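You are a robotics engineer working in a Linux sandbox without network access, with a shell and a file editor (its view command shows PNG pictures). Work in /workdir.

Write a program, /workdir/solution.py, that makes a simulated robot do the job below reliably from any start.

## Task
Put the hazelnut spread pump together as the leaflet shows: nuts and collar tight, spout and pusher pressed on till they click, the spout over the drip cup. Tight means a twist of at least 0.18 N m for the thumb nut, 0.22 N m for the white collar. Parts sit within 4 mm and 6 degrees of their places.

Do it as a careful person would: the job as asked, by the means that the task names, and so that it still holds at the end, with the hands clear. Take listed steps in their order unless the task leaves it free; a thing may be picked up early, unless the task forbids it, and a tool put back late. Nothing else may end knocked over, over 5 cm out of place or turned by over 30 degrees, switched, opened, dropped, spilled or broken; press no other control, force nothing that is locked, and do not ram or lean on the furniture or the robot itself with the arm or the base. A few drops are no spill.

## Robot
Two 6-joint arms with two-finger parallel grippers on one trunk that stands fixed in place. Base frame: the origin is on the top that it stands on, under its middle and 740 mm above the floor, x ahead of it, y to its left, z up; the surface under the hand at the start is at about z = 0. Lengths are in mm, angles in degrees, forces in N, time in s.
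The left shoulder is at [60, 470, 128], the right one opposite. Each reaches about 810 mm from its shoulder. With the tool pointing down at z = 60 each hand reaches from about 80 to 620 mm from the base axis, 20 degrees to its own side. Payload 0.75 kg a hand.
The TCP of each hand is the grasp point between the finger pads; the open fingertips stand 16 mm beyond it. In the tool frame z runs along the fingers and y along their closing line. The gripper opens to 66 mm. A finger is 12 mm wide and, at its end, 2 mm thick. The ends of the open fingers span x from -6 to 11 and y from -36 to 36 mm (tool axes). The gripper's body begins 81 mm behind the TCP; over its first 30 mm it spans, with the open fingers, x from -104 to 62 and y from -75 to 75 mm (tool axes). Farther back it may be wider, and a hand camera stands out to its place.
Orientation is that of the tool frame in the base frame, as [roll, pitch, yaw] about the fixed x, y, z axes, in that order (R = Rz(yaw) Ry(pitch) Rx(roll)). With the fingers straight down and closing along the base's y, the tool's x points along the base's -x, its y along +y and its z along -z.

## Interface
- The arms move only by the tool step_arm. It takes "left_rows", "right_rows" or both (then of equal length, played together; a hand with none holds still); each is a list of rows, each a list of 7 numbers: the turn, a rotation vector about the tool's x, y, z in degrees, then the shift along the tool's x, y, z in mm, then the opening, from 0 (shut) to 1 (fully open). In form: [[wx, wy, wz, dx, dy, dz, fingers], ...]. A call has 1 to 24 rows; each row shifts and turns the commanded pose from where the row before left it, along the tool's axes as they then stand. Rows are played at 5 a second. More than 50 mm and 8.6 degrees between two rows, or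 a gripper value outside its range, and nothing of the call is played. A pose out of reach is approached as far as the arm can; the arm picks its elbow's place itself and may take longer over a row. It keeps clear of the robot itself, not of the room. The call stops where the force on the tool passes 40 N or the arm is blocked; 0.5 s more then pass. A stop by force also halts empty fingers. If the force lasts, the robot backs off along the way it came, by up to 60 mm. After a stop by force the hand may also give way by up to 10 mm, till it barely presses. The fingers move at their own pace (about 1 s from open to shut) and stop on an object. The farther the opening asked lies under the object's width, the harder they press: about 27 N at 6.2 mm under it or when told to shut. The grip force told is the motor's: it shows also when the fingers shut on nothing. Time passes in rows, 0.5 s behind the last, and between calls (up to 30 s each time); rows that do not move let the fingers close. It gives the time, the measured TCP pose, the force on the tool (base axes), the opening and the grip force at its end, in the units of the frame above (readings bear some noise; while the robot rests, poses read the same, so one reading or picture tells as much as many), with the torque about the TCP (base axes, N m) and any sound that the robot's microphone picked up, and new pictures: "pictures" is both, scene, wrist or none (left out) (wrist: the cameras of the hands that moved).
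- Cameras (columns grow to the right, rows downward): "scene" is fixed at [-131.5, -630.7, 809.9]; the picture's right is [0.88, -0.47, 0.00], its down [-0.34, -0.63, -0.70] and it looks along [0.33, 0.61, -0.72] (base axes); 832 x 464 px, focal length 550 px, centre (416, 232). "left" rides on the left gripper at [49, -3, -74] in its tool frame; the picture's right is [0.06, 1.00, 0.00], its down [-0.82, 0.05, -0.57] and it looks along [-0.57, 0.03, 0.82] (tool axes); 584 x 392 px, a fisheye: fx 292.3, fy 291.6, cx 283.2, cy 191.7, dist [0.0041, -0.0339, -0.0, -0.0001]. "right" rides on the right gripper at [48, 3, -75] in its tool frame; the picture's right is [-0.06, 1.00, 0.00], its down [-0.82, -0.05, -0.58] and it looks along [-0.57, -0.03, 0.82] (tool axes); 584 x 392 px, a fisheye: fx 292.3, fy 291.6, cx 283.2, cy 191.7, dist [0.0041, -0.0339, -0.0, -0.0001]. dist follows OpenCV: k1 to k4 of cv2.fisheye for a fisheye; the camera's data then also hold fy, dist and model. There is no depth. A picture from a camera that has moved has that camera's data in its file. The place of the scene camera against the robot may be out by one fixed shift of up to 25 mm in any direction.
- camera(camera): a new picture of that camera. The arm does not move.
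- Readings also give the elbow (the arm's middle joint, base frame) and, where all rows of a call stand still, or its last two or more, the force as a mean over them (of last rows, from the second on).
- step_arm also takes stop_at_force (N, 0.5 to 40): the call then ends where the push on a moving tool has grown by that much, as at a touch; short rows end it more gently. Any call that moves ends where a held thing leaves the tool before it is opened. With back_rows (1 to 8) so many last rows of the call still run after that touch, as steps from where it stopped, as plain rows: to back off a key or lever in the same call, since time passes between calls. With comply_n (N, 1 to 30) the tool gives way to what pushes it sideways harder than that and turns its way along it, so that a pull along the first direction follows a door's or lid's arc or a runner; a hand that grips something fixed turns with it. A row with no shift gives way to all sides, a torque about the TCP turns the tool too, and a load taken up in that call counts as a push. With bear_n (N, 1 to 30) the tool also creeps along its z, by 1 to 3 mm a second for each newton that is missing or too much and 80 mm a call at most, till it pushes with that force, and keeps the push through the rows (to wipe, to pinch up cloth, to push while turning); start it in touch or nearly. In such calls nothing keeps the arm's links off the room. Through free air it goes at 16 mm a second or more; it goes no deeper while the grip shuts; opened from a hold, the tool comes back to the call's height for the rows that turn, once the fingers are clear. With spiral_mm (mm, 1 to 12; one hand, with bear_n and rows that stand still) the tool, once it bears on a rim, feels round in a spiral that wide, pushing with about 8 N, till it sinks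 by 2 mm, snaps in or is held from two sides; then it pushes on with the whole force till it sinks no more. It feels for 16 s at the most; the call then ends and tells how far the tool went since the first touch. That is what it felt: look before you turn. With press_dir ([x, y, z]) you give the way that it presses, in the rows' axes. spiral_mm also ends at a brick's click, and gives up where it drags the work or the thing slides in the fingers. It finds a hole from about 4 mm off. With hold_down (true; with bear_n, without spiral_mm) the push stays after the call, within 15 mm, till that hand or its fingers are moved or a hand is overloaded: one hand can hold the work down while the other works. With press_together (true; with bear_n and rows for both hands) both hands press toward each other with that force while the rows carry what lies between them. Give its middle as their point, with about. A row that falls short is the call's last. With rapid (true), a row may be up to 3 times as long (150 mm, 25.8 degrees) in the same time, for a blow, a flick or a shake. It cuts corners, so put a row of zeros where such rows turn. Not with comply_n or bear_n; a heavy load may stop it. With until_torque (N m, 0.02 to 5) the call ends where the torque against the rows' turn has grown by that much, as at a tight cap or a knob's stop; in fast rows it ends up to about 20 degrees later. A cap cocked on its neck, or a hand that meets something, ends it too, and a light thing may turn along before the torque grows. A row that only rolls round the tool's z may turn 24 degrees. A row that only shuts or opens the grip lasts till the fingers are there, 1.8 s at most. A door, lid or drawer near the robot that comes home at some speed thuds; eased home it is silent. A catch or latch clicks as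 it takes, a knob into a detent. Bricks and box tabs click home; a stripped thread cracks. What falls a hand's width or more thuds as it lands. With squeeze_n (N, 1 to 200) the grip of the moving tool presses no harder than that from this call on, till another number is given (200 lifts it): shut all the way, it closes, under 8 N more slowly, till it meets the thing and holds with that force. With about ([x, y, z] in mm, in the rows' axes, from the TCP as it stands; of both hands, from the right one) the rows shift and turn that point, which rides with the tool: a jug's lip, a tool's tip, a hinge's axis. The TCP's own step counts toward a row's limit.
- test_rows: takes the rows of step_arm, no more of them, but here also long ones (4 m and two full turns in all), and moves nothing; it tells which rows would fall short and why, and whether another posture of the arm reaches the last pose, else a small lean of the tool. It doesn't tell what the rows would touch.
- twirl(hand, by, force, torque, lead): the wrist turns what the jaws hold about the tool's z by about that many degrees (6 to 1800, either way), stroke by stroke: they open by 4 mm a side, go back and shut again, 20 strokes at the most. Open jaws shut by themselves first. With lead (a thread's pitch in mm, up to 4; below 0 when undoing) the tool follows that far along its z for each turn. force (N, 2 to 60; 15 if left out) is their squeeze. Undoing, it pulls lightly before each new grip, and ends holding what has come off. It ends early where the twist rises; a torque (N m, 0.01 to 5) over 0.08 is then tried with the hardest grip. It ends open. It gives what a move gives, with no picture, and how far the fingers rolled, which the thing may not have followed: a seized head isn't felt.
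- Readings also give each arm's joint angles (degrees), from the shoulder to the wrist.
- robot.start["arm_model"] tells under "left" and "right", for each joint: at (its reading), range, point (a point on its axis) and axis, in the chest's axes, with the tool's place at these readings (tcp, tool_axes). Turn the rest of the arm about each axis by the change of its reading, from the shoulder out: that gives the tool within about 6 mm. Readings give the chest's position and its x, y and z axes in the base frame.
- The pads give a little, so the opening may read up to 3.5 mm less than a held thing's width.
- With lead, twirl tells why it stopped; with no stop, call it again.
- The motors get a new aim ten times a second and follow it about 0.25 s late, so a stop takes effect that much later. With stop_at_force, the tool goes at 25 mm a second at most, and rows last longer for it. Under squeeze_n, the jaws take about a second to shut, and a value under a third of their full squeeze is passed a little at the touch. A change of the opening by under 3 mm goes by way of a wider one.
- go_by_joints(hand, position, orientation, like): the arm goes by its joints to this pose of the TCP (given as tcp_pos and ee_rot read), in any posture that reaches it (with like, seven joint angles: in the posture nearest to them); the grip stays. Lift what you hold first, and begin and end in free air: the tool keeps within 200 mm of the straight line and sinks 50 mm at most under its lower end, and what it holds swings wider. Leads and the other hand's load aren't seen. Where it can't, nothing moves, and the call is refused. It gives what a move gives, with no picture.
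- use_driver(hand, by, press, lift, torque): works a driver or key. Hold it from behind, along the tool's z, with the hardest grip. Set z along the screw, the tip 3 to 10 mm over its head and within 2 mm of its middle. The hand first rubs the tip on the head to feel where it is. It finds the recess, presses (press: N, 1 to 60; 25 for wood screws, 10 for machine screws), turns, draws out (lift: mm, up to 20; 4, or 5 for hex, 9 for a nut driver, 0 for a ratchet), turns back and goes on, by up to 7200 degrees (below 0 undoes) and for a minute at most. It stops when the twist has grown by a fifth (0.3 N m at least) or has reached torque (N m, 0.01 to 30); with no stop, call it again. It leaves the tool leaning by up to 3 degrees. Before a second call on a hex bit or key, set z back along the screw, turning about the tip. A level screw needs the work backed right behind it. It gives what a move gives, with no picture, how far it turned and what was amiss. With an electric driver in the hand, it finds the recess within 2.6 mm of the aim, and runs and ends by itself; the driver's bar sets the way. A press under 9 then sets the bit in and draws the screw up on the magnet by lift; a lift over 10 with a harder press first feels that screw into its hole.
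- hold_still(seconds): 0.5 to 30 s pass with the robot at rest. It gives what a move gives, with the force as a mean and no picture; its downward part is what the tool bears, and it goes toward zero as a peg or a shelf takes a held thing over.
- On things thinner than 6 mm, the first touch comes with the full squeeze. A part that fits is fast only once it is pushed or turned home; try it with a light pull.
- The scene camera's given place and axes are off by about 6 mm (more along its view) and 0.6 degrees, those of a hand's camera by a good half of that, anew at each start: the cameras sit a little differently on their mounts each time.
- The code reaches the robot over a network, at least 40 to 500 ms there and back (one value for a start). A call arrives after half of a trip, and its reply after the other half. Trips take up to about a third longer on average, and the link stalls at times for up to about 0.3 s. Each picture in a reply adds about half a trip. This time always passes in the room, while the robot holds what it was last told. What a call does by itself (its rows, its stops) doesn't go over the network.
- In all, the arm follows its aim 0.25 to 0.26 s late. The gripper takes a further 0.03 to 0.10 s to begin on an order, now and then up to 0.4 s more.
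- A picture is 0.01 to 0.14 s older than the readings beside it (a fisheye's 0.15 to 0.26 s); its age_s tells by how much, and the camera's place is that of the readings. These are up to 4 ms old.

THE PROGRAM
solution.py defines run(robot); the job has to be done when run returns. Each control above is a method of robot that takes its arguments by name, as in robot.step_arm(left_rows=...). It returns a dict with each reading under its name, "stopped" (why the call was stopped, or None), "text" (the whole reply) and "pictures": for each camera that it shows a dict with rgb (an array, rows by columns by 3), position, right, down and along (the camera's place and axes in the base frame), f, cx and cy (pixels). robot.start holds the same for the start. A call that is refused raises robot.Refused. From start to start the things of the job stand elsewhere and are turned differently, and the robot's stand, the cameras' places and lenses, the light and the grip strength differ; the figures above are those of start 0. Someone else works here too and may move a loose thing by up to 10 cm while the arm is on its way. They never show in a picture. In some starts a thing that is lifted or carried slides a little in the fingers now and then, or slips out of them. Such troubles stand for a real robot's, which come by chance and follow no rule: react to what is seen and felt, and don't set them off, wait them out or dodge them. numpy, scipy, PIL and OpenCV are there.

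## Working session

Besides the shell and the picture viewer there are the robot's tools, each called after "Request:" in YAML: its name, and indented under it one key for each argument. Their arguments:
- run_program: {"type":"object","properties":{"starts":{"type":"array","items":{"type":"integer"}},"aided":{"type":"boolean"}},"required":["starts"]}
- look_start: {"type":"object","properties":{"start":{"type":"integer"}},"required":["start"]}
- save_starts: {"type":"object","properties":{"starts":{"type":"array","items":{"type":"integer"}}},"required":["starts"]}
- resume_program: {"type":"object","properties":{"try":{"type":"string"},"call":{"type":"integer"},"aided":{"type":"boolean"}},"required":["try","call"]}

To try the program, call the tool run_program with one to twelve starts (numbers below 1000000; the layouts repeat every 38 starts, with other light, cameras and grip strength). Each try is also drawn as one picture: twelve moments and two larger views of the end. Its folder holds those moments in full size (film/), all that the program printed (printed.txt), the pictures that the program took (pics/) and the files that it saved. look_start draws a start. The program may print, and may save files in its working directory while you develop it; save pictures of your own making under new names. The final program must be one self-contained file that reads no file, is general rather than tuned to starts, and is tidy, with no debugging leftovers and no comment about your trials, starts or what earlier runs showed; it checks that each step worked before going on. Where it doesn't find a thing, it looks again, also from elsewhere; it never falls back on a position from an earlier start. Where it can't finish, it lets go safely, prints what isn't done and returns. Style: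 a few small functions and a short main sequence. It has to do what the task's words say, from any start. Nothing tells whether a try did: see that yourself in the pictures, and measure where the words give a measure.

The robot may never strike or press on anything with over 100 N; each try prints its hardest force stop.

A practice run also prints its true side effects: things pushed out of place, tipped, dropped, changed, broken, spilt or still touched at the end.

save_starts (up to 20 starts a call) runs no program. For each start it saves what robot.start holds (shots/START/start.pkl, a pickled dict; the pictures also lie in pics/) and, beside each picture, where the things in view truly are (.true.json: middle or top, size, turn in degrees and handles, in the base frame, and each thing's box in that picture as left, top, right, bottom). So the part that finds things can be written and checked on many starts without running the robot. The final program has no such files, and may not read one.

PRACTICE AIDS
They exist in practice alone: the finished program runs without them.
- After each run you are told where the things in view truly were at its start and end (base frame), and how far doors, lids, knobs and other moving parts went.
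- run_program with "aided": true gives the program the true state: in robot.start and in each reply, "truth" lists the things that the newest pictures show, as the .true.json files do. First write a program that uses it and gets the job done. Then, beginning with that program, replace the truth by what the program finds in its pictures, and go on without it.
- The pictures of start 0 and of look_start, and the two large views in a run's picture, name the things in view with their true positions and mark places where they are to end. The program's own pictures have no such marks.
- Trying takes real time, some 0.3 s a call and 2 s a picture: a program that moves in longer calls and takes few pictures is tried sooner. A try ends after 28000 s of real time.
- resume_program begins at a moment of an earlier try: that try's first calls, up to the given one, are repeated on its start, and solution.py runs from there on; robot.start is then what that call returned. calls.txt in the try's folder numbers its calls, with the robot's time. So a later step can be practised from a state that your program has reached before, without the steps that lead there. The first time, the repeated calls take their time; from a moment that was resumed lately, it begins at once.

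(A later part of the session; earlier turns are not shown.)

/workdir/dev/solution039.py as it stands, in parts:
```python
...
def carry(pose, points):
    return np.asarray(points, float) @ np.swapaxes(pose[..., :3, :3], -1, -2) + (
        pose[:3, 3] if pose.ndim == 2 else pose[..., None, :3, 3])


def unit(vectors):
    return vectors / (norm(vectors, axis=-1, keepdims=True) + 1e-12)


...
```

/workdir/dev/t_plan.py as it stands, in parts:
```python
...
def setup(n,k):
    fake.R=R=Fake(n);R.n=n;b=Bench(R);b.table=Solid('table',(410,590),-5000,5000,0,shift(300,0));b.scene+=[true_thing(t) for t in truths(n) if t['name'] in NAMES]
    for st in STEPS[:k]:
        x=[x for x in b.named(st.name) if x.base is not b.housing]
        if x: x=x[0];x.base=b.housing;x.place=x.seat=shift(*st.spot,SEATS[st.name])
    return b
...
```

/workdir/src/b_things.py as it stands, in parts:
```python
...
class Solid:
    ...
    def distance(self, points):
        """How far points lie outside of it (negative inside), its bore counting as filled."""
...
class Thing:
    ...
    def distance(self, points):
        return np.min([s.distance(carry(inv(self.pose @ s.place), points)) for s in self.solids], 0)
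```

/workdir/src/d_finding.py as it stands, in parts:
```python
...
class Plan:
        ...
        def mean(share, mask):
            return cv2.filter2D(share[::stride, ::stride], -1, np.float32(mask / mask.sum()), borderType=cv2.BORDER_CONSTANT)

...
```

```bash
cd /workdir; for s in 225 173; do echo "=== $s"; grep -v "found\|    lower\|      settle\| ask " runs/041_start$s/log.txt | cut -c1-200; done; grep "cup \[" runs/041_start*/log.txt
```

```text
=== 225
saved survey.pkl at call 58
[59 85] == drip cup 4.27 left (array([  8.9, -13. , 148.8,   6.2,  48.5,  45.6]), 219.02487302475927) (array([  78.8,   15.6,  110.1,  -12. ,   51.6, -103.6]), 393.4691252511854) lean -8.0
[59 85] view 25 0
[67 127] <1>   pump 0.46 [-0.4  0.1 -0.1 -0.4 -0.7 -0.1]  | mine-true [-2.9  1.2 -0.3] t0.4/0
[67 127] <2>   pump 0.46 [-0.4  0.1 -0.1 -0.4 -0.7 -0.1]  | mine-true [-2.9  1.2 -0.3] t0.4/0
[72 140] <3>   on table 0.47 [1.2 1.2 0.1] | mine-true [-2.2  2.6 -0. ] t0.0/0
[75 145] settled 3 0.22 0.22 [ 0.5 -0.4  0.2]
[76 145] <4>   on table 0.36 [0. 0. 0.] | mine-true [-2.1  2.6  0. ] t0.0/0
[76 145] settled 0 0.25 0.2 [ 0.4 -0.4  0.3]
[79 148] <5>   load [0.2, 0.53, 0.43] 1.8 SLIP [ 0.8 -2.6 -0.5 -0.3 -1.4  3.1] | mine-true [-1.8  3.1 -1.6] t3.8/4
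[84 161] <6>   load [0.53, 0.54, 0.59] 1.8 kept [-0.3 -0.2  0.2  0.  -0.  -0.1] | mine [   3.7 -103.3   61.9] t2.9 true [   4.6 -100.8   62. ] t3 y-180 [51.0, 73.0]
[84 161] <7>   over 0.52 [ 0.   0.   0.  -0.  -0.5 -0.1] | mine [   3.7 -102.8   62. ] t2.9 true [   4.6 -100.8   62. ] t3 y-180 [51.0, 73.0]
[84 161] FORCED 3
[88 167] settled 4 0.44 -1.52 [-0.5 -0.6  0.2]
[93 171] <8>   load [0.4, 0.68, 0.68] 2.4 SLIP [-0.   0.4  0.2  1.9 -0.3 -0.9] | mine [  -3.5 -106.6   20.6] t0.9 true [  -2.  -106.4   21. ] t2 y-180 [11.0, 31.0]
[97 176] <9>   pump 0.51 [ 0.3 -0.2  0.2 -0.4  0.2  1. ] drip:0.45 | mine [  -2.9 -100.7   16. ] t0.9 true [  -2.  -106.4   20. ] t0 y-180 [11.0, 29.0]
[98 176] <10>   pump 0.54 [ 0.1  0.   0.  -0.2  0.  -0.2] drip:0.58 | mine [  -3.  -105.7   16. ] t0.7 true [  -2.  -106.4   20. ] t0 y-180 [11.0, 29.0]
[98 176] <11>   cup [-3.5 -3. ] | mine [  -3.5 -106.    15.9] t0.1 true [  -2.  -106.4   20. ] t0 y-180 [11.0, 29.0]
saved step0.pkl at call 98
=== 173
saved survey.pkl at call 58
[61 109] == drip cup 7.06 left (array([-22.1,  -5.3, 145. , -12.4,  61.2, 159.7]), 239.74755536355) (array([ 71.3,   9.4, 123.4,  12.1,  23.1, -22. ]), 339.6798651632947) lean 24.0
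[61 109] view 45 45
[68 155] <1>   pump 0.49 [ 0.3  0.3  0.4 -1.9  0.4  0.2]  | mine-true [-1.8 -0.3 -0.5] t0.4/0
[68 155] <2>   pump 0.49 [ 0.3  0.3  0.4 -1.9  0.4  0.2]  | mine-true [-1.8 -0.3 -0.5] t0.4/0
[73 170] <3>   on table 0.4 [-0.8  0.2 -0.5] | mine-true [-1.  -0.8 -0.6] t0.0/0
[76 177] settled 3 0.48 1.22 [0.5 0.6 0.3]
[77 177] <4>   on table 0.39 [0.  0.1 0. ] | mine-true [-1.  -0.7 -0.5] t0.0/0
[77 177] settled 0 0.48 1.19 [0.5 0.6 0.3]
[80 181] <5>   load [0.05, 0.08, 0.09] 4.0 kept [ 0.  -0.  -0.4  0.   0.   0. ] | mine-true [-5.7 -3.9  9.2] t1.6/42
[80 181] TROUBLE the drip cup does not sit in the fingers
[85 191] <6>   load [0.11, 0.16, 0.17] 1.9 kept [ 0.  0. -0. -0.  0. -0.] | mine-true [-4.1 -2.3  5.7] t3.4/41
[86 194] TROUBLE the drip cup cannot be put down
[91 203] <7>   load [0.14, 0.33, 0.47] 1.9 SLIP [-0.3  1.7 -1.9 -3.7 -0.4  0.8] | mine-true [-5.6 -0.7  4.9] t5.7/20
[94 209] settled 3 1.0 1.14 [-0.2  0.4  0.2]
[160 326] == drip cup 6.56 left (array([-24.5,  -9.4, 147.2,  -9.7,  55.3, -25. ]), 229.35599374551842) (array([ 72.1,  12.1, 117.4,   5.6,  33.9, 164.7]), 365.66494433001037) lean -16.0
[160 326] view 25 30
[168 355] <8>   pump 0.55 [-0.  -0.   0.5 -2.3 -0.4 -0.9]  | mine-true [-2.3  0.3 -1.4] t0.0/0
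[168 355] <9>   pump 0.55 [-0.  -0.   0.5 -2.3 -0.4 -0.9]  | mine-true [-2.3  0.3 -1.4] t0.0/0
[173 368] <10>   on table 0.43 [2.1 1.1 0.2] | mine-true [ 1.4 -0.1  0.1] t0.0/0
[175 374] settled 2 0.99 1.63 [-0.3 -0.3 -0.1]
[176 374] <11>   on table 0.46 [0.1 0.1 0.7] | mine-true [1.5 0.  0.8] t0.0/0
[176 374] settled 0 0.78 0.9 [-0.2 -0.3 -0.5]
[179 378] <12>   load [0.15, 0.36, 0.46] 2.1 SLIP [-0.8 -0.  -2.1 -0.8  0.4  0.7] | mine-true [-0.7 -1.9  0.8] t2.9/31
[184 393] <13>   load [0.27, 0.38, 0.4] 2.0 kept [ 0.1  0.  -0.4  0.   0.2 -0. ] | mine [   2.3 -100.4   60.1] t2.9 true [   2.1 -101.7   59. ] t27 y0 [35.0, 83.0]
[184 393] <14>   over 0.5 [-0.   0.  -0.  -0.2  0.3  0.2] | mine [   2.6 -100.7   59.9] t2.9 true [   2.1 -101.7   59. ] t27 y0 [35.0, 83.0]
[184 393] FORCED 1
[190 404] settled 6 0.36 -2.46 [-0.4  0.4 -0.1]
[192 405] <15>   load [0.23, 0.39, 0.55] 2.1 SLIP [ 0.6 -9.2  0.7  1.9  0.7 -0. ] | mine [   2.5 -110.1   23. ] t8.5 true [   2.  -110.8   22. ] t6 y-2 [9.0, 35.0]
[196 411] <16>   pump 0.51 [ 0.3  0.1 -0.1  0.1  0.5  0.2] drip:0.39 | mine [   1.9 -104.5   15.6] t0.4 true [   1.  -110.7   18. ] t5 y-2 [7.0, 30.0]
[197 411] <17>   pump 0.51 [ 0.  -0.  -0.  -0.2 -0.1 -0.2] drip:0.37 | mine [   1.9 -104.3   15.9] t0.5 true [   1.  -110.7   18. ] t5 y-2 [7.0, 30.0]
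[197 411] <18>   cup [ 2. -8.] | mine [   2.  -111.    15.9] t0.3 true [   1.  -110.7   18. ] t5 y-2 [7.0, 30.0]
[201 419] <19>   on table 0.55 [ 0.5 -0.   0.7] | mine [   2.  -111.    15.9] t0.0 true [   1.  -110.7   18. ] t5 y-2 [7.0, 30.0]
[206 428] settled 5 1.08 1.73 [0.4 0.6 0. ]
[207 428] <20>   on table 0.53 [ 0.1 -0.  -0.3] | mine [   2.  -111.    15.9] t0.0 true [   0.9 -111.7   18. ] t5 y-2 [7.0, 30.0]
[207 428] settled 0 0.94 2.02 [0.4 0.6 0.1]
[210 433] <21>   load [0.45, 0.47, 0.45] 2.0 kept [-0.   0.   0.4  0.2 -0.1  0. ] | mine [  -0.5 -113.6   74.3] t0.9 true [  -2.3 -113.3   78. ] t3 y-2 [67.0, 88.0]
[210 433] TROUBLE the drip cup has not gone into its tray
[216 449] <22>   load [0.28, 0.52, 0.53] 2.0 SLIP [-0.5 -3.4 -0.4  0.1  0.3 -2.9] | mine-true [ 1.3 -0.9  0.1] t6.8/5
[219 455] settled 3 0.51 0.39 [ 0.1 -0.3 -0. ]
[288 575] == ferry drip cup 7.65 left [450. 150.   0.] 1.0 lean -16.0
[292 595] <23>   on table 0.43 [1.9 1.2 0.2] | mine-true [ 0.8 -0.6  0.1] t0.0/0
[294 600] settled 2 0.85 1.76 [-0.2 -0.2 -0.1]
[295 600] <24>   on table 0.48 [-0.   0.3  0.7] | mine-true [ 0.7 -0.3  0.8] t0.0/0
[295 600] settled 0 1.19 1.03 [ 0.  -0.2 -0.8]
[298 605] <25>   load [0.17, 0.38, 0.36] 2.1 SLIP [-0.5 -0.  -2.1 -0.3  0.3 -0.2] | mine-true [-0.6 -1.9  2.3] t2.5/37
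[303 617] <26>   load [0.24, 0.22, 0.4] 1.9 kept [ 0.1 -0.   0.1 -0.  -0.5 -0. ] | mine-true [-2.5 -1.4  2.9] t2.0/37
[313 634] settled 10 1.23 2.38 [-0.1 -0.7 -0.3]
[324 653] == drip cup 3.18 left (array([38.7, 41.3, 67.1,  0.2, 70.6, 98.9]), 536.4133360183904) (array([ 73.8,  20.2, 102.7,   0.2,  56.1,  -9.6]), 424.5129860257118) lean 0.0
[324 653] view 25 45
[331 665] <27>   pump 0.48 [ 0.2  0.3 -0.4 -0.3  0.  -0.2]  | mine-true [-2.  -1.7 -0.8] t0.3/0
[331 665] <28>   pump 0.48 [ 0.2  0.3 -0.4 -0.3  0.  -0.2]  | mine-true [-2.  -1.7 -0.8] t0.3/0
[336 676] <29>   on table 0.5 [ 3.   2.5 -0.5] | mine-true [-1.   0.5 -0.6] t0.0/0
[339 684] settled 3 0.4 0.68 [ 0.8 -0.1 -0. ]
[340 684] <30>   on table 0.41 [ 1.2 -0.9  0.5] | mine-true [-0.8  1.6 -0.2] t0.0/0
[340 684] settled 0 1.12 0.21 [ 0.8 -0.1  0.2]
[343 688] <31>   load [0.24, 0.51, 0.46] 2.1 SLIP [-0.1 -2.3  1.2  1.3 -1.   0.7] | mine-true [-0.8  0.9  0.3] t2.4/3
[348 699] <32>   load [0.4, 0.45, 0.44] 2.1 kept [-0.3  0.1  0.2  0.1 -0.  -0.1] | mine [   3.1 -101.4   59.7] t2.6 true [   1.1 -101.6   60. ] t4 y0 [49.0, 71.0]
[348 699] <33>   over 0.47 [-0.  -0.   0.1  0.3 -0.2  0.2] | mine [   2.7 -101.3   59.5] t2.6 true [   1.1 -101.6   60. ] t4 y0 [49.0, 71.0]
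[351 705] settled 3 0.41 0.17 [-0.1 -0.6  0.1]
[356 713]    feel 0 3 [-0.2  1.8  0. ]
[360 723] <34>   load [0.37, 0.44, 0.54] 2.2 kept [ 0.   0.2 -0.4  0.2 -0.4  0. ] | mine [  -1.  -102.2   13.6] t0.7 true [  -2.1 -103.2   16. ] t0 y0 [7.0, 25.0]
[364 729] <35>   pump 0.57 [-0.  -0.2  0.5 -0.5  0.   0.4] drip:0.47 | mine [  -2.9 -102.7   15.9] t0.7 true [  -2.  -102.2   16. ] t0 y0 [7.0, 25.0]
[365 729] <36>   pump 0.58 [-0.   0.1  0.  -0.3 -0.  -0.3] drip:0.47 | mine [  -3.  -102.2   16.4] t0.4 true [  -2.  -102.2   16. ] t0 y0 [7.0, 25.0]
[365 729] <37>   cup [-3.5  0.5] | mine [  -3.5 -102.5   15.9] t0.2 true [  -2.  -102.2   16. ] t0 y0 [7.0, 25.0]
saved step0.pkl at call 365
runs/041_start0/log.txt:[96 159] <11>   cup [-0.5 -7.5] | mine [  -0.5 -110.5   15.9] t0.1 true [  -1.6 -109.2   18. ] t5 y179 [7.0, 30.0]
runs/041_start0/log.txt:[224 345] <26>   cup [0.5 4. ] | mine [  0.5 -99.   15.9] t0.1 true [  -0.8 -102.3   16. ] t0 y-1 [7.0, 25.0]
runs/041_start168/log.txt:[99 181] <11>   cup [ 2.5 -6. ] | mine [   2.5 -109.    15.9] t0.2 true [  -0.7 -110.    18. ] t5 y1 [7.0, 30.0]
runs/041_start168/log.txt:[316 530] <31>   cup [-1.  0.] | mine [  -1.  -103.    15.9] t0.2 true [  -1.8 -104.    16. ] t0 y-180 [7.0, 25.0]
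runs/041_start173/log.txt:[197 411] <18>   cup [ 2. -8.] | mine [   2.  -111.    15.9] t0.3 true [   1.  -110.7   18. ] t5 y-2 [7.0, 30.0]
runs/041_start173/log.txt:[365 729] <37>   cup [-3.5  0.5] | mine [  -3.5 -102.5   15.9] t0.2 true [  -2.  -102.2   16. ] t0 y0 [7.0, 25.0]
runs/041_start21/log.txt:[197 370] <17>   cup [-1. -4.] | mine [  -1.  -107.    15.9] t0.2 true [   0.2 -109.6   18. ] t5 y0 [7.0, 29.0]
runs/041_start22/log.txt:[101 179] <13>   cup [10. -1.] | mine [  10.  -104.    15.9] t0.3 true [  10.1 -101.8   18. ] t4 y2 [7.0, 30.0]
runs/041_start22/log.txt:[233 391] <28>   cup [0.  0.5] | mine [   0.  -102.5   15.9] t0.1 true [   0.2 -103.    16. ] t0 y-179 [7.0, 25.0]
runs/041_start225/log.txt:[98 176] <11>   cup [-3.5 -3. ] | mine [  -3.5 -106.    15.9] t0.1 true [  -2.  -106.4   20. ] t0 y-180 [11.0, 29.0]
```

```bash
cd /workdir/dev; python3 notes.py .75 041_173:3,4,5,11,12,13; cd ..; cat src/f_planning.py; sed -n 85,185p src/b_things.py
```

```text
# ---------------------------------------------------------------- planning

TURNS = np.arange(0, 360, 10)
LEANS = np.array([(lean, 0) for lean in (*range(-48, 49, 8), 60, 75, 90)]  # each with how far the hand keeps short of the part
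                 + [(lean, short) for lean in (-48, -32, 32, 48) for short in (4, 8, 12)])
WORK_RANGE = np.array([(-25, 125), (-30, 66), (6, 165), (-120, 120), (15, 122), (-171, 171)])
APPROACH_GAP, RELEASE_GAP, SWING = 18, 10, 20
AWKWARD, HARD = 5.5, 12  # costs of a Move
Grip = collections.namedtuple("Grip", "height width wall", defaults=[0])
Move = collections.namedtuple("Move", "cost hand grip end")
GRIPS = {"drip cup": Grip(12.5, 2.4, (26.5, 34)), "liner": Grip(79, 2.6, 47.8), "cover": Grip(17, 43), "thumb nut": Grip(12.5, 26.3),
         "barrel": Grip(118, 40.5), "ball": Grip(11, 15.5), "spring": Grip(60, 23), "piston": Grip(80, 11.5), "collar": Grip(18, 54),
         "portion ring": Grip(12.5, 23.5), "spout": Grip(36, 10), "pusher": Grip(14, 39.5)}


def grips_of(part):
    """The tool's poses in a part's frame, by turn about the part's axis and by lean, and what speaks against each."""
    height, width, wall = GRIPS[part.name]
    turns, ways, sides = np.meshgrid(TURNS, range(len(LEANS)), [1, -1] if wall else [0], indexing="ij")
    (leans, short), off = np.moveaxis(LEANS[ways], -1, 0), np.resize(wall, 2)[turns // 90 % 2] * sides
    heights = np.minimum(height + abs(leans.clip(0 if wall else -40, 40)) / 20, np.where(leans > 50, part.hull[:, 2].max() - 4, np.inf))
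    poses = (turn("z", turns) @ shift(-np.sign(leans) * short, off, heights)
             @ turn("y", 180 - leans) @ shift(z=-3.5 * (leans > 50)) @ inv(GRIP_POINT))
    cost = (leans / np.where(leans > 0, 24, 12)) ** 2 + np.where((turns % 90 > 0) & (not np.isscalar(wall)), np.inf, 0)
    cost += np.where((short > 0) & (not 20 < width < 30), np.inf, 4 * short)
    cost += 2 * np.cos(np.radians(turns)) ** 2 * (part.name == "cover")  # it cannot rock along the closing line
    balls = BODY_BALLS if wall else np.vstack([BODY_BALLS, finger_balls(width + 4)])
    for solid in part.solids:
        cost[(solid.distance(carry(inv(solid.place) @ poses, balls[:, :3])) < balls[:, 3]).any(-1)] = np.inf
    return poses.reshape(len(TURNS), -1, 4, 4), cost.reshape(len(TURNS), -1)


def shaft_grips(part):
    """The tool's poses, in a lying part's frame, from above along its longest piece, and what speaks against each."""
    shaft = max(part.solids, key=lambda solid: solid.high - solid.low)
    shares, rolls, leans = grid(np.linspace(0.2, 0.8, 5), (0, 180), range(-45, 46, 15))
    places = part.pose @ shaft.place @ shift(z=shaft.low + shares * (shaft.high - shaft.low))
    level = shift(*places[:, :3, 3].T) @ turn("z", heading(places[0] @ turn("y", 90)) + rolls)
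    return inv(part.pose) @ level @ turn("y", 180 - leans) @ shift(z=-3.5) @ inv(GRIP_POINT), (leans / 24) ** 2 + (4 * shares - 1.6) ** 2


class Bench:
    """The robot's hands and all that is known of the table."""

    def __init__(self, robot):
        self.robot, self.hands = robot, [Hand(robot, name) for name in SIDES]
        self.hands[0].other, self.hands[1].other = self.hands[::-1]
        self.scene, self.table, self.surveys, self.troubled = [], None, 0, False

    def named(self, name):
        return [thing for thing in self.scene if thing.name == name]

    @property
    def housing(self):
        return self.named("housing")[0]

    def clearance(self, hand, joints, gap, apart=None, load=()):
        """How near the arm, with points of a load in the tool's frame, comes to anything at each of these joint angles."""
        elbow, wrist, tool = shift(*hand.errors[6:9]) @ np.array(links(hand.side, joints + hand.errors[:6]))
        balls = np.vstack([finger_balls(gap), BODY_BALLS] + [(*point, 3) for point in load])
        forearm = np.linspace(elbow[:, :3, 3], wrist[:, :3, 3], 6, axis=1)
        points, radii = np.hstack([carry(tool, balls[:, :3]), forearm]), np.r_[balls[:, 3], [45] * 6]
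        walls = np.where(points[..., 0] > 100, 60 - self.table.distance(carry(inv(self.table.place), points)), 99)
        room = np.minimum(3 * points[..., 2] - 2 * radii, walls)
        for thing in self.scene:
            near = norm(points - thing.centre(), axis=-1) < thing.radius + 90
            if thing is not apart and near.any():
                room[near] = np.minimum(room[near], thing.distance(points[near]))
        return (room - radii).min(1)

    def strain(self, hand, part, tools, lift, gap, slant=0.15):
        """What speaks against each of these tool poses, to be reached from so much above; infinite where one won't do."""
        cost = np.where(abs(tools[..., 2, 1]) < slant, 0.0, np.inf)
        for height in (lift, lift / 2, 0):
            joints, reach = hand.solve(raised(tools, height))
            cost[((joints < WORK_RANGE[:, 0]) | (joints > WORK_RANGE[:, 1])).any(-1) | (reach > FARTHEST)] = np.inf
            left = np.isfinite(cost)
            if left.any():
                room = self.clearance(hand, joints[left], gap, part)
                cost[left] += (np.where(room < -4, np.inf, 3 / (1 + room.clip(0)) - 5 * room.clip(None, 0)) + (np.maximum(reach[left] - 555, 0) / 45) ** 2
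                               + (joints[left, 3] / 120) ** 2 + (joints[left, 5] / 250) ** 2)
        return cost

    def choose_grip(self, part, start, end, lift):
        """The best Move of a part from one pose to another, or to one that looks alike."""
        grips, cost = grips_of(part)
        width, best = GRIPS[part.name].width, Move(np.inf, None, None, None)
        opened = min(width + APPROACH_GAP, WIDEST)
        alike = range(len(TURNS)) if part.round else [0] if part.name == "spout" else [0, len(TURNS) // 2]
        for hand in self.hands:
            taking = cost + self.strain(hand, part, start @ grips, 45, opened)
            for earlier in part.gripped_as:
                taking += 2 * np.exp(-norm((start @ grips - earlier)[..., :3, :3], axis=(-1, -2)) ** 2 / 0.6)
            if np.isfinite(taking).any():
                leaving = self.strain(hand, part, end @ grips, lift, min(width + RELEASE_GAP, WIDEST))
                both = np.array([taking + np.roll(leaving, -k, 0) for k in alike])
                while both.min() < best.cost:
                    k, i, j = np.unravel_index(both.argmin(), both.shape)
                    if hand.may_reach(start @ grips[i, j], opened):
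                        best = Move(both.min(), hand, grips[i, j], end @ turn("z", TURNS[alike[k]]))
                    both[:, i, j] = np.inf
        return best

    def free_spots(self, part, lying=False):
        """Upright poses on the table with room to stand or to lie there, first those that both hands reach well."""
        spots = np.transpose(grid(np.arange(100, 501, 25), np.arange(-400, 401, 25), [12]))
        room = np.min([t.distance(spots) for t in self.scene if not t.rides_on(part)]
                      + [-self.table.distance(carry(inv(self.table.place), spots))], 0)
        middle = part.middle * (1, 1, 0)
        spots = spots[room > (part.radius if lying else norm((part.hull - middle)[:, :2], axis=1).max()) + 25]
        while len(spots):
            spot = spots[norm((spots - (230, 0, 12)) * (1, 1.5, 0), axis=1).argmin()]
            spots = spots[norm(spots - spot, axis=1) > 70]
            for yaw in [0] if part.round else range(0, 360 if part.name == "spout" else 180, 60):
                yield shift(*spot[:2]) @ turn("z", yaw) @ shift(*-middle)

    def choose_ferry(self, part, end, lift):
        """The first Move of two that take a part to a pose by way of the table, where an awkward grip matters less."""
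        best, least = Move(np.inf, None, None, None), np.inf
        for count, spot in enumerate(self.free_spots(part)):
            if least < 5 + count / 2:
                break
            if (move := self.choose_grip(part, part.pose, spot, 45)).cost / 2 < least:
                if (cost := 2 + move.cost / 2 + self.choose_grip(part, spot, end, lift).cost) < least:
                    best, least = move, cost
        return best._replace(cost=least)

    def choose_relaying(self, part):
        """The best Move of a lying part, held by its shaft, to a spot and a heading from which it is easily stood up."""
        grips, cost = shaft_grips(part)
        gap, best = min(GRIPS[part.name].width + APPROACH_GAP, WIDEST), Move(np.inf, None, None, None)
        taking = [cost + self.strain(hand, part, part.pose @ grips, 45, gap) for hand in self.hands]
        for count, (spot, yaw) in enumerate(itertools.product(self.free_spots(part, lying=True), range(0, 360, 30))):
            if best.cost <= np.min(taking) + 6 + count / 12:
                break
            end = spot @ turn("z", yaw) @ shift(*-part.centre()[:2]) @ part.pose
            both = np.add(taking, [self.strain(hand, part, end @ grips, 45, gap) for hand in self.hands])
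            if both.min() < best.cost and (total := both.min() + self.choose_grip(part, end, spot, 45).cost) < best.cost:
                k, i = np.unravel_index(both.argmin(), both.shape)
                best = Move(total, self.hands[k], grips[i], end)
        return best

    def choose_stroke(self, part):
        """The hand, its pose in the part's frame and the rolls from there, for turning a part about its axis."""
        best, rolls, (height, width, _) = (0, None, None, None), np.arange(-150, 151, 10), GRIPS[part.name]
        seat = self.housing.pose @ part.seat
        for hand, lean, aside in itertools.product(self.hands, range(0, 43, 3), (0, 30, -30)):
            x, y, _ = carry(inv(seat), hand.shoulder)
            middle = (turn("z", np.degrees(np.arctan2(-y, -x)) + aside) @ shift(z=height + lean / 20)
                      @ turn("y", 180 - lean) @ shift(z=-GRIP_POINT[2, 3]))
            tools = seat @ np.concatenate([middle @ turn("z", rolls), turn("z", [SWING, -SWING]) @ middle])
            fine = np.isfinite(self.strain(hand, part, tools, 8, width + RELEASE_GAP, min(0.27, 9 / width)))
            fine = fine[:-2] & fine[-2:].all()
            first, last = rolls[~fine & (rolls <= 0)].max(initial=-160) + 10, rolls[~fine & (rolls >= 0)].min(initial=160) - 10
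            if first <= -20 <= 20 <= last and (merit := (last - first) / (1 + lean / 10 + abs(aside) / 200)) > best[0]:
                best = merit, hand, middle, (first, last)
        if not best[0]:
            raise Trouble(f"no hand can turn the {part.name}")
        return best[1:]

    def go_to(self, hand, pose):
        """Takes a hand to a pose, or somewhat above it, over everything; the other hand makes room."""
        if abs(hand.other.goal - REST).max() > 1:
            self.park(hand.other)
        across = self.way_across(hand, pose)
        hand.play(np.vstack([across, hand.rise(pose, max(hand.tool(across[-1])[2, 3] - pose[2, 3], 0))[-2::-1]]), still=3)

    def way_across(self, hand, pose):
        """Takes a hand up; gives its path from there to above a pose."""
        hand.start_anew()
        load = carry(hand.load.place, hand.load.hull[::9]) if hand.load else np.zeros((0, 3))
        low, ways = np.vstack([finger_balls(hand.gap())[:, :3], BODY_BALLS[:, :3] * 1.2, load]), []
        for height, tuck in itertools.product(OVER_ALL + np.arange(0, 161, 40), (0, 0.5, 1)):
            up, down = (hand.rise(p, max(height - carry(p, low)[:, 2].min(), 0)) for p in (hand.pose, pose))
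            between = (up[-1] + down[-1]) / 2
            between += tuck * (REST - between) * (0, 1, 1, 0, 1, 0)
            across = np.vstack([hand.arc(up[-1], between), hand.arc(between, down[-1])])
            ways.append((self.clearance(hand, np.vstack([up[-1:], across]), hand.gap(), hand.load, load).min(), up, across))
            if ways[-1][0] > 25:
                break
        room, up, across = max(ways, key=lambda way: way[0])
        if room < 25: note("travel", hand.name, len(ways), room)  # dev
        if room < 3:
            raise Trouble("there is no free way for the hand")
        hand.play(up[1:], still=0)
        hand.fix_aim()
        return across

    def park(self, hand):
        across = self.way_across(hand, hand.tool(REST))
        hand.play(np.vstack([across, hand.arc(across[-1], REST)]))
        return np.vstack([np.c_[wire + half * unit(np.cross(steps, wire - eye)), steps] for half in (0.75, -0.75)])

    def hides(self, eye, points):
        return super().hides(eye, points) & (norm(eye - (0, 0, 35)) > 200)


STUDS, NOWHERE, FOOT = [shift(x=72), shift(x=-72)], shift(z=-1000), 105
SHAPES = {
    "housing": [Solid("light", (88, 66), 0, 82.5, 50.5), Solid("light", (42, 37), 0, 11, (36.2, 28.8), shift(y=-103)),
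                Solid("light", (60, 0.1), 37, 73, 0, shift(y=-66)), Solid(None, 51, 0, 13)]
    + [Solid("light", *size, 0, stud) for stud in STUDS for size in ((8, 82.5, 105), (2.8, 105, 127))],
    "drip cup": [Solid("dark", (34, 26.2), 0, 17.8)],
    "liner": [Solid("yellow", 48.75, 0, 93, 46.9)],
    "cover": [Solid("dark", (88, 52), 0, 5.8), Solid("dark", 20.6, 11.3, 23, 16.8), Solid(None, 19.5, 5.8, 11.3, 16.8)]
    + [Solid("dark", 3.65, 5.6, 5.81, 0, stud) for stud in STUDS],
    "thumb nut": [Solid("yellow", 13.6, 5.3, 16, 3.2), Solid("yellow", 10.4, 0, 5.3)],
    "barrel": [Solid("light", 16, 2, 108), Solid("light", 20.7, 108, 122, 13.8), Solid(None, 14, 0, 2)],
    "ball": [Solid("light", 7.8, 8, 8)],
    "spring": [Coil("light", 11.8, 0.5, 69.5, 10.2)],
    "piston": [Solid("blue", 12.3, 0, 17.1), Solid("light", 5.9, 17.1, 91.5)],
    "collar": [Solid("light", 27.1, 0, 28, 6.45)],
    "portion ring": [Solid("red", 11.9, 0, 15.9, 6.35)],
    "spout": [Solid("light", 13.4, 0, 25.4), Solid("light", 5, 25.4, 37), Solid(None, 4.8, 0, 20, 0, shift(y=-102)),
              Solid("light", 4.85, 13.4, 102, 0, shift(z=18.2) @ turn("x", 90.4))],
    "pusher": [Solid("brown", 20, 7.2, 17.2), Solid("brown", 10, 0, 7.2),
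               Solid("brown", 19.5, 0, 0, 0, shift(z=17.2) @ np.diag([1, 1, 0.2, 1]))],
    "block": [Solid("light", (120, 30), 0, 28)]
    + [Solid("dark", size, 27.8, 28.01, 0, shift(x)) for x, size in ((-90, 17), (-25, 13), (35, 13))],
    "leaflet": [Solid("light", (210, 1.5), 0, 305, 0, shift(y=-95) @ turn("x", -30)), Solid("light", (210, 96), 0, 3.5)],
    "stand": [Solid("dark", 52, 0, 110), Solid("dark", 32, 0, 520, 0, shift(z=107) @ turn("y", -18.5))]
    + [Solid("dark", FOOT, 0, 220, 0, shift(60, y)) for y in (470, -470)],
}


class Thing:
    """Something that stands on the table, sits on another thing or is held in a hand."""

    def __init__(self, name, pose=None):
        self.name, self.solids, self.base, self.place, self.seat = name, SHAPES[name], None, pose, None
        self.coloured = [s for s in self.solids if s.colour]
        self.hull = np.vstack([carry(s.place, s.edges(np.array([1e4, 0, 0]))[:, :3]) for s in self.solids])
        self.middle = (self.hull.min(0) + self.hull.max(0)) / 2
        self.radius = norm(self.hull - self.middle, axis=1).max()
        self.missed_at, self.gripped_as = [], []
        self.round = all(s.round and np.allclose(s.place[:2, 2:], 0) for s in self.solids)

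    @property
    def pose(self):
        return self.place if self.base is None else self.base.pose @ self.place

    def put(self, pose, base=None):
        self.base, self.place = base, pose if base is None else inv(base.pose) @ pose

    def centre(self):
        return carry(self.pose, self.middle)

    def resting(self, tilt):
        """Its pose when it rests on the table with that tilt, its middle over the origin."""
        pose = tilt @ shift(*-self.middle)
        return shift(z=-carry(pose, self.hull)[:, 2].min()) @ pose

    def lies(self):
        return self.pose[2, 2] < 0.9

    def lay_down(self):
        pose = self.pose if self.lies() else upright(self.pose)
        self.put(raised(pose, -carry(pose, self.hull)[:, 2].min()))

    def unspin(self, earlier):
        """Hands its turn about its axis since an earlier pose over to its solids, so that a grip planned for it stays the same."""
        spin = turn("z", heading(inv(earlier) @ self.pose))
        self.place = self.place @ inv(spin)
        for solid in self.solids:
            solid.place = spin @ solid.place

    def miss(self):
        """It is not where it was taken to be: that spot counts for less when it is looked for again."""
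        self.missed_at.append(self.centre())
        self.put(NOWHERE)

    def rides_on(self, other):
        return self is other or self.base is other

    def edges(self, eye):
        found = []
        for solid in self.coloured:
            pose = self.pose @ solid.place
            edges = solid.edges(carry(inv(pose), eye))
            found.append(np.hstack([carry(pose, edges[:, :3]), edges[:, 3:] @ pose[:3, :3].T]))
        return np.vstack(found)

    def hides(self, eye, points):
        to_centre, hidden = self.centre() - eye, np.zeros(len(points), bool)
        near = norm(np.cross(unit(points - eye), to_centre), axis=1) < self.radius
        for solid in self.solids if near.any() else ():
            back = inv(self.pose @ solid.place)
            hidden[near] |= solid.hides(carry(back, eye), carry(back, points[near]))
        return hidden

    def distance(self, points):
        return np.min([s.distance(carry(inv(self.pose @ s.place), points)) for s in self.solids], 0)
```

View /tmp/a.png

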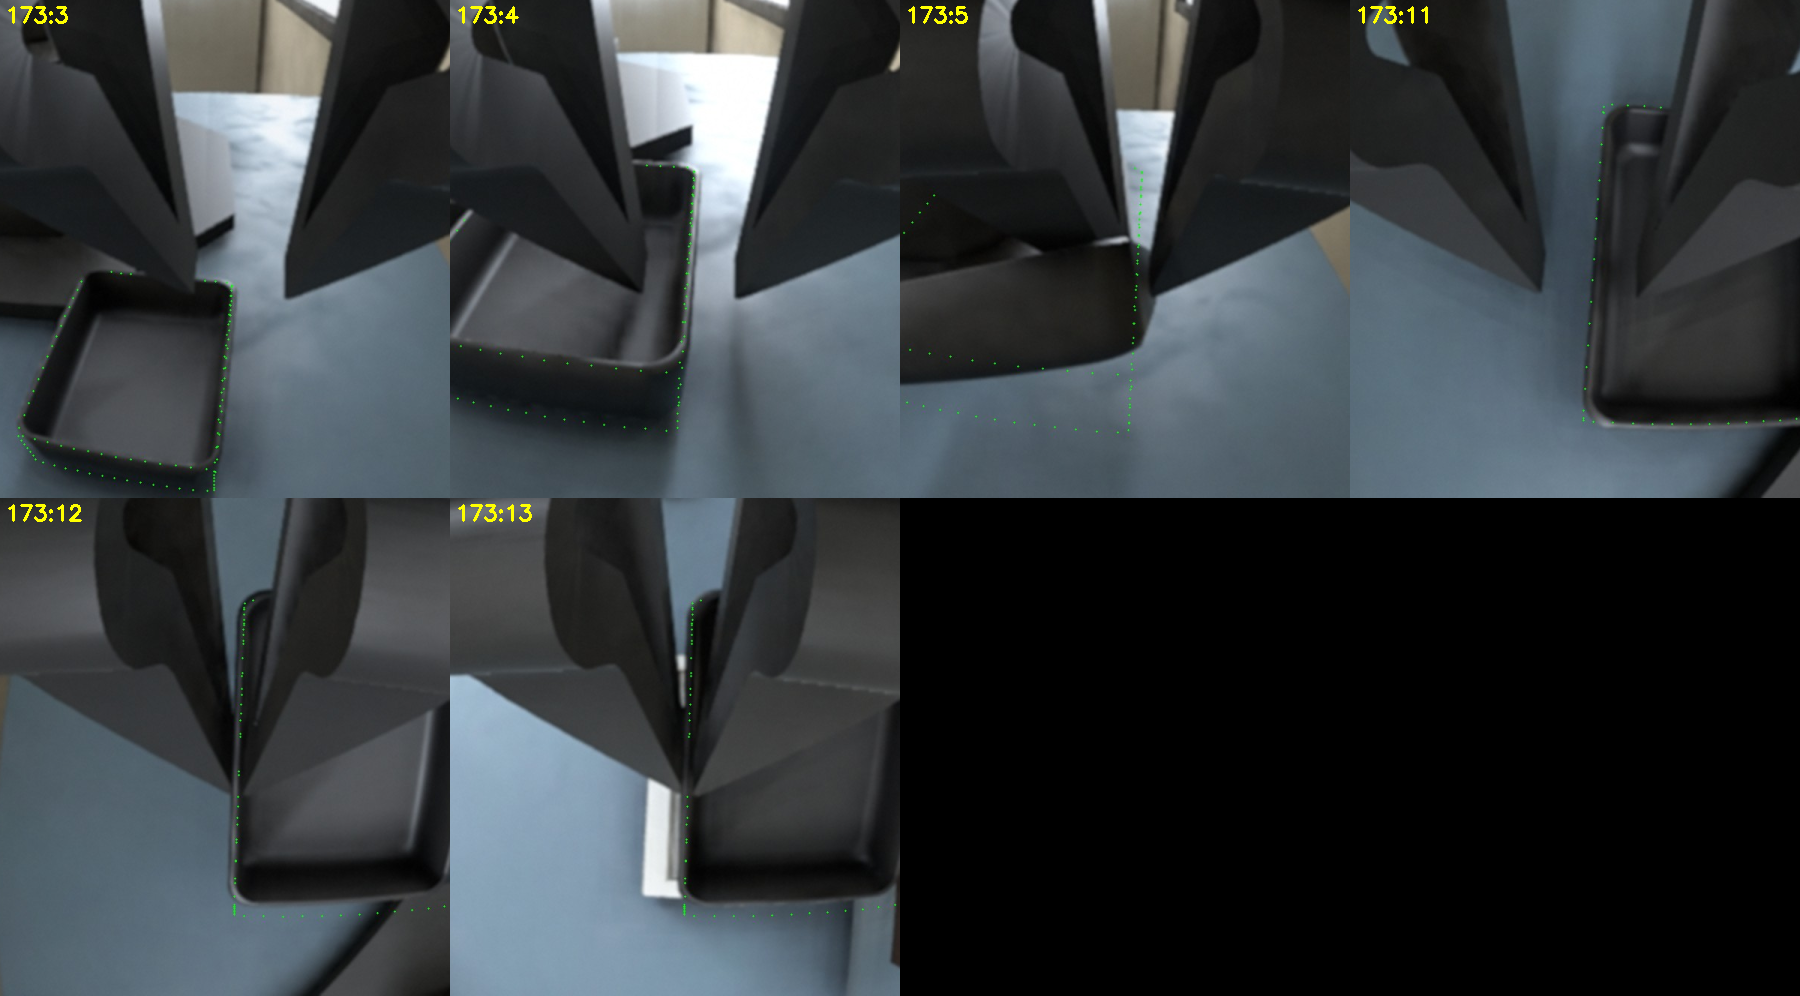

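```bash
cd /workdir/dev; cat > t_foot.py <<'E'
from t_plan import *
for n in range(38):
    b=setup(n,0)
    for t in b.scene:
        if t.name in GRIPS:
            for h in b.hands:
                out=(carry(t.pose,t.hull)-h.shoulder)[:,:2];d=norm(out,axis=1)
                if d.min()<150:
                    others=min((float(o.distance(carry(t.pose,t.hull)+np.r_[unit(out.mean(0)),0]*max(135-d.min(),0)).min()),o.name) for o in b.scene if o is not t and o.name!='stand')
                    print(n,t.name,h.name,round(float(d.min())),out[d.argmin()].round(),'box',out.min(0).round(),out.max(0).round(),'top',t.hull[:,2].max(),others)
E
OMP_NUM_THREADS=1 python3 t_foot.py; ls ../runs/041_start21/pics | head -50; ls ../runs/041_start21/film
```

```text
0 collar right 133 [ 82. 105.] box [72. 99.] [126. 153.] top 28.0 (53.08673335026626, 'pusher')
1 thumb nut left 138 [136. -24.] box [135. -41.] [163. -13.] top 16.0 (59.11192835036337, 'liner')
1 collar right 148 [118.  89.] box [112.  80.] [166. 134.] top 28.0 (87.96514387963909, 'pusher')
3 portion ring right 124 [118. -39.] box [117. -54.] [141. -30.] top 15.9 (119.46302452832893, 'pusher')
3 pusher right 136 [102.  90.] box [96. 84.] [136. 124.] top 21.089588511186605 (77.84670250966744, 'spout')
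4 cover left 127 [  56. -115.] box [  45. -277.] [217. -73.] top 23.0 (78.52781791104577, 'liner')
6 portion ring right 123 [82. 91.] box [78. 88.] [102. 112.] top 15.9 (134.85640433834038, 'spring')
7 spout right 136 [134. -23.] box [134. -29.] [228.  58.] top 37.0 (112.22013978423315, 'spring')
8 collar right 149 [103. 108.] box [ 94. 101.] [148. 155.] top 28.0 (94.84181981815652, 'block')
9 portion ring right 106 [47. 95.] box [41. 93.] [ 65. 117.] top 15.9 (59.10175306755955, 'spout')
10 thumb nut left 135 [115. -71.] box [112. -93.] [140. -65.] top 16.0 (140.9746225710874, 'drip cup')
12 cover left 136 [  54. -125.] box [  -2. -311.] [ 164. -107.] top 23.0 (60.67375026522498, 'liner')
12 pusher right 145 [144.  13.] box [144.  -5.] [184.  35.] top 21.089588511186605 (116.9232943589272, 'block')
14 thumb nut left 132 [122. -49.] box [121. -68.] [149. -40.] top 16.0 (170.87134739211422, 'cover')
15 cover left 147 [  50. -139.] box [  50. -239.] [246. -93.] top 23.0 (46.48678553110297, 'thumb nut')
16 thumb nut left 147 [143. -37.] box [142. -54.] [170. -26.] top 16.0 (82.40942699072005, 'thumb nut')
16 thumb nut left 147 [132.  64.] box [131.  55.] [159.  83.] top 16.0 (82.370153142584, 'thumb nut')
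17 collar right 134 [ 81. 106.] box [ 72. 100.] [126. 154.] top 28.0 (122.83084291262149, 'piston')
18 cover left 90 [ 88. -19.] box [  88. -145.] [286.  53.] top 23.0 (65.19844337775004, 'drip cup')
19 cover left 131 [ -30. -128.] box [-110. -313.] [  30. -119.] top 23.0 (50.651747653268366, 'thumb nut')
20 thumb nut left 131 [121. -49.] box [120. -68.] [148. -40.] top 16.0 (48.89169980396745, 'drip cup')
21 drip cup left 101 [90. 46.] box [90. 38.] [164.  98.] top 17.8 (175.64653019288187, 'thumb nut')
27 thumb nut left 116 [  58. -100.] box [  51. -126.] [ 79. -98.] top 16.0 (116.42705886942628, 'cover')
29 cover left 141 [  62. -127.] box [  60. -286.] [230. -82.] top 23.0 (66.73127265561877, 'pusher')
30 drip cup left 139 [  13. -138.] box [ -14. -193.] [  58. -135.] top 17.8 (168.9801404911268, 'cover')
31 thumb nut left 142 [107. -93.] box [ 103. -116.] [131. -88.] top 16.0 (55.52769720375283, 'cover')
31 spout right 134 [ 77. 110.] box [ 75. 109.] [116. 226.] top 37.0 (63.576774081592845, 'portion ring')
32 cover left 100 [ 15. -99.] box [   2. -223.] [190. -99.] top 23.0 (42.75643757858218, 'liner')
34 thumb nut left 115 [ 72. -90.] box [  66. -115.] [ 94. -87.] top 16.0 (78.9718544278129, 'liner')
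35 drip cup left 114 [112. -19.] box [112. -66.] [198.  18.] top 17.8 (111.51881291400201, 'cover')
36 thumb nut left 125 [ 90. -87.] box [  85. -111.] [113. -83.] top 16.0 (45.44699300382101, 'cover')
37 cover left 115 [  13. -114.] box [ -12. -258.] [ 184. -114.] top 23.0 (63.900376638456386, 'housing')
37 drip cup left 123 [117.  40.] box [112.   3.] [194.  75.] top 17.8 (147.55208330686338, 'cover')
000_left.json
000_left.png
000_right.json
000_right.png
000_scene.json
000_scene.png
008_left.json
008_left.png
011_left.json
011_left.png
013_left.json
013_left.png
016_left.json
016_left.png
018_left.json
018_left.png
021_left.json
021_left.png
023_left.json
023_left.png
026_left.json
026_left.png
028_left.json
028_left.png
031_left.json
031_left.png
033_left.json
033_left.png
036_left.json
036_left.png
038_left.json
038_left.png
042_right.json
042_right.png
044_right.json
044_right.png
047_right.json
047_right.png
049_right.json
049_right.png
052_right.json
052_right.png
054_right.json
054_right.png
057_right.json
057_right.png
059_right.json
059_right.png
062_right.json
062_right.png
00_0s.png
01_18s.png
02_38s.png
03_58s.png
04_77s.png
05_96s.png
06_161s.png
07_192s.png
08_230s.png
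09_273s.png
10_330s.png
11_382s.png
```

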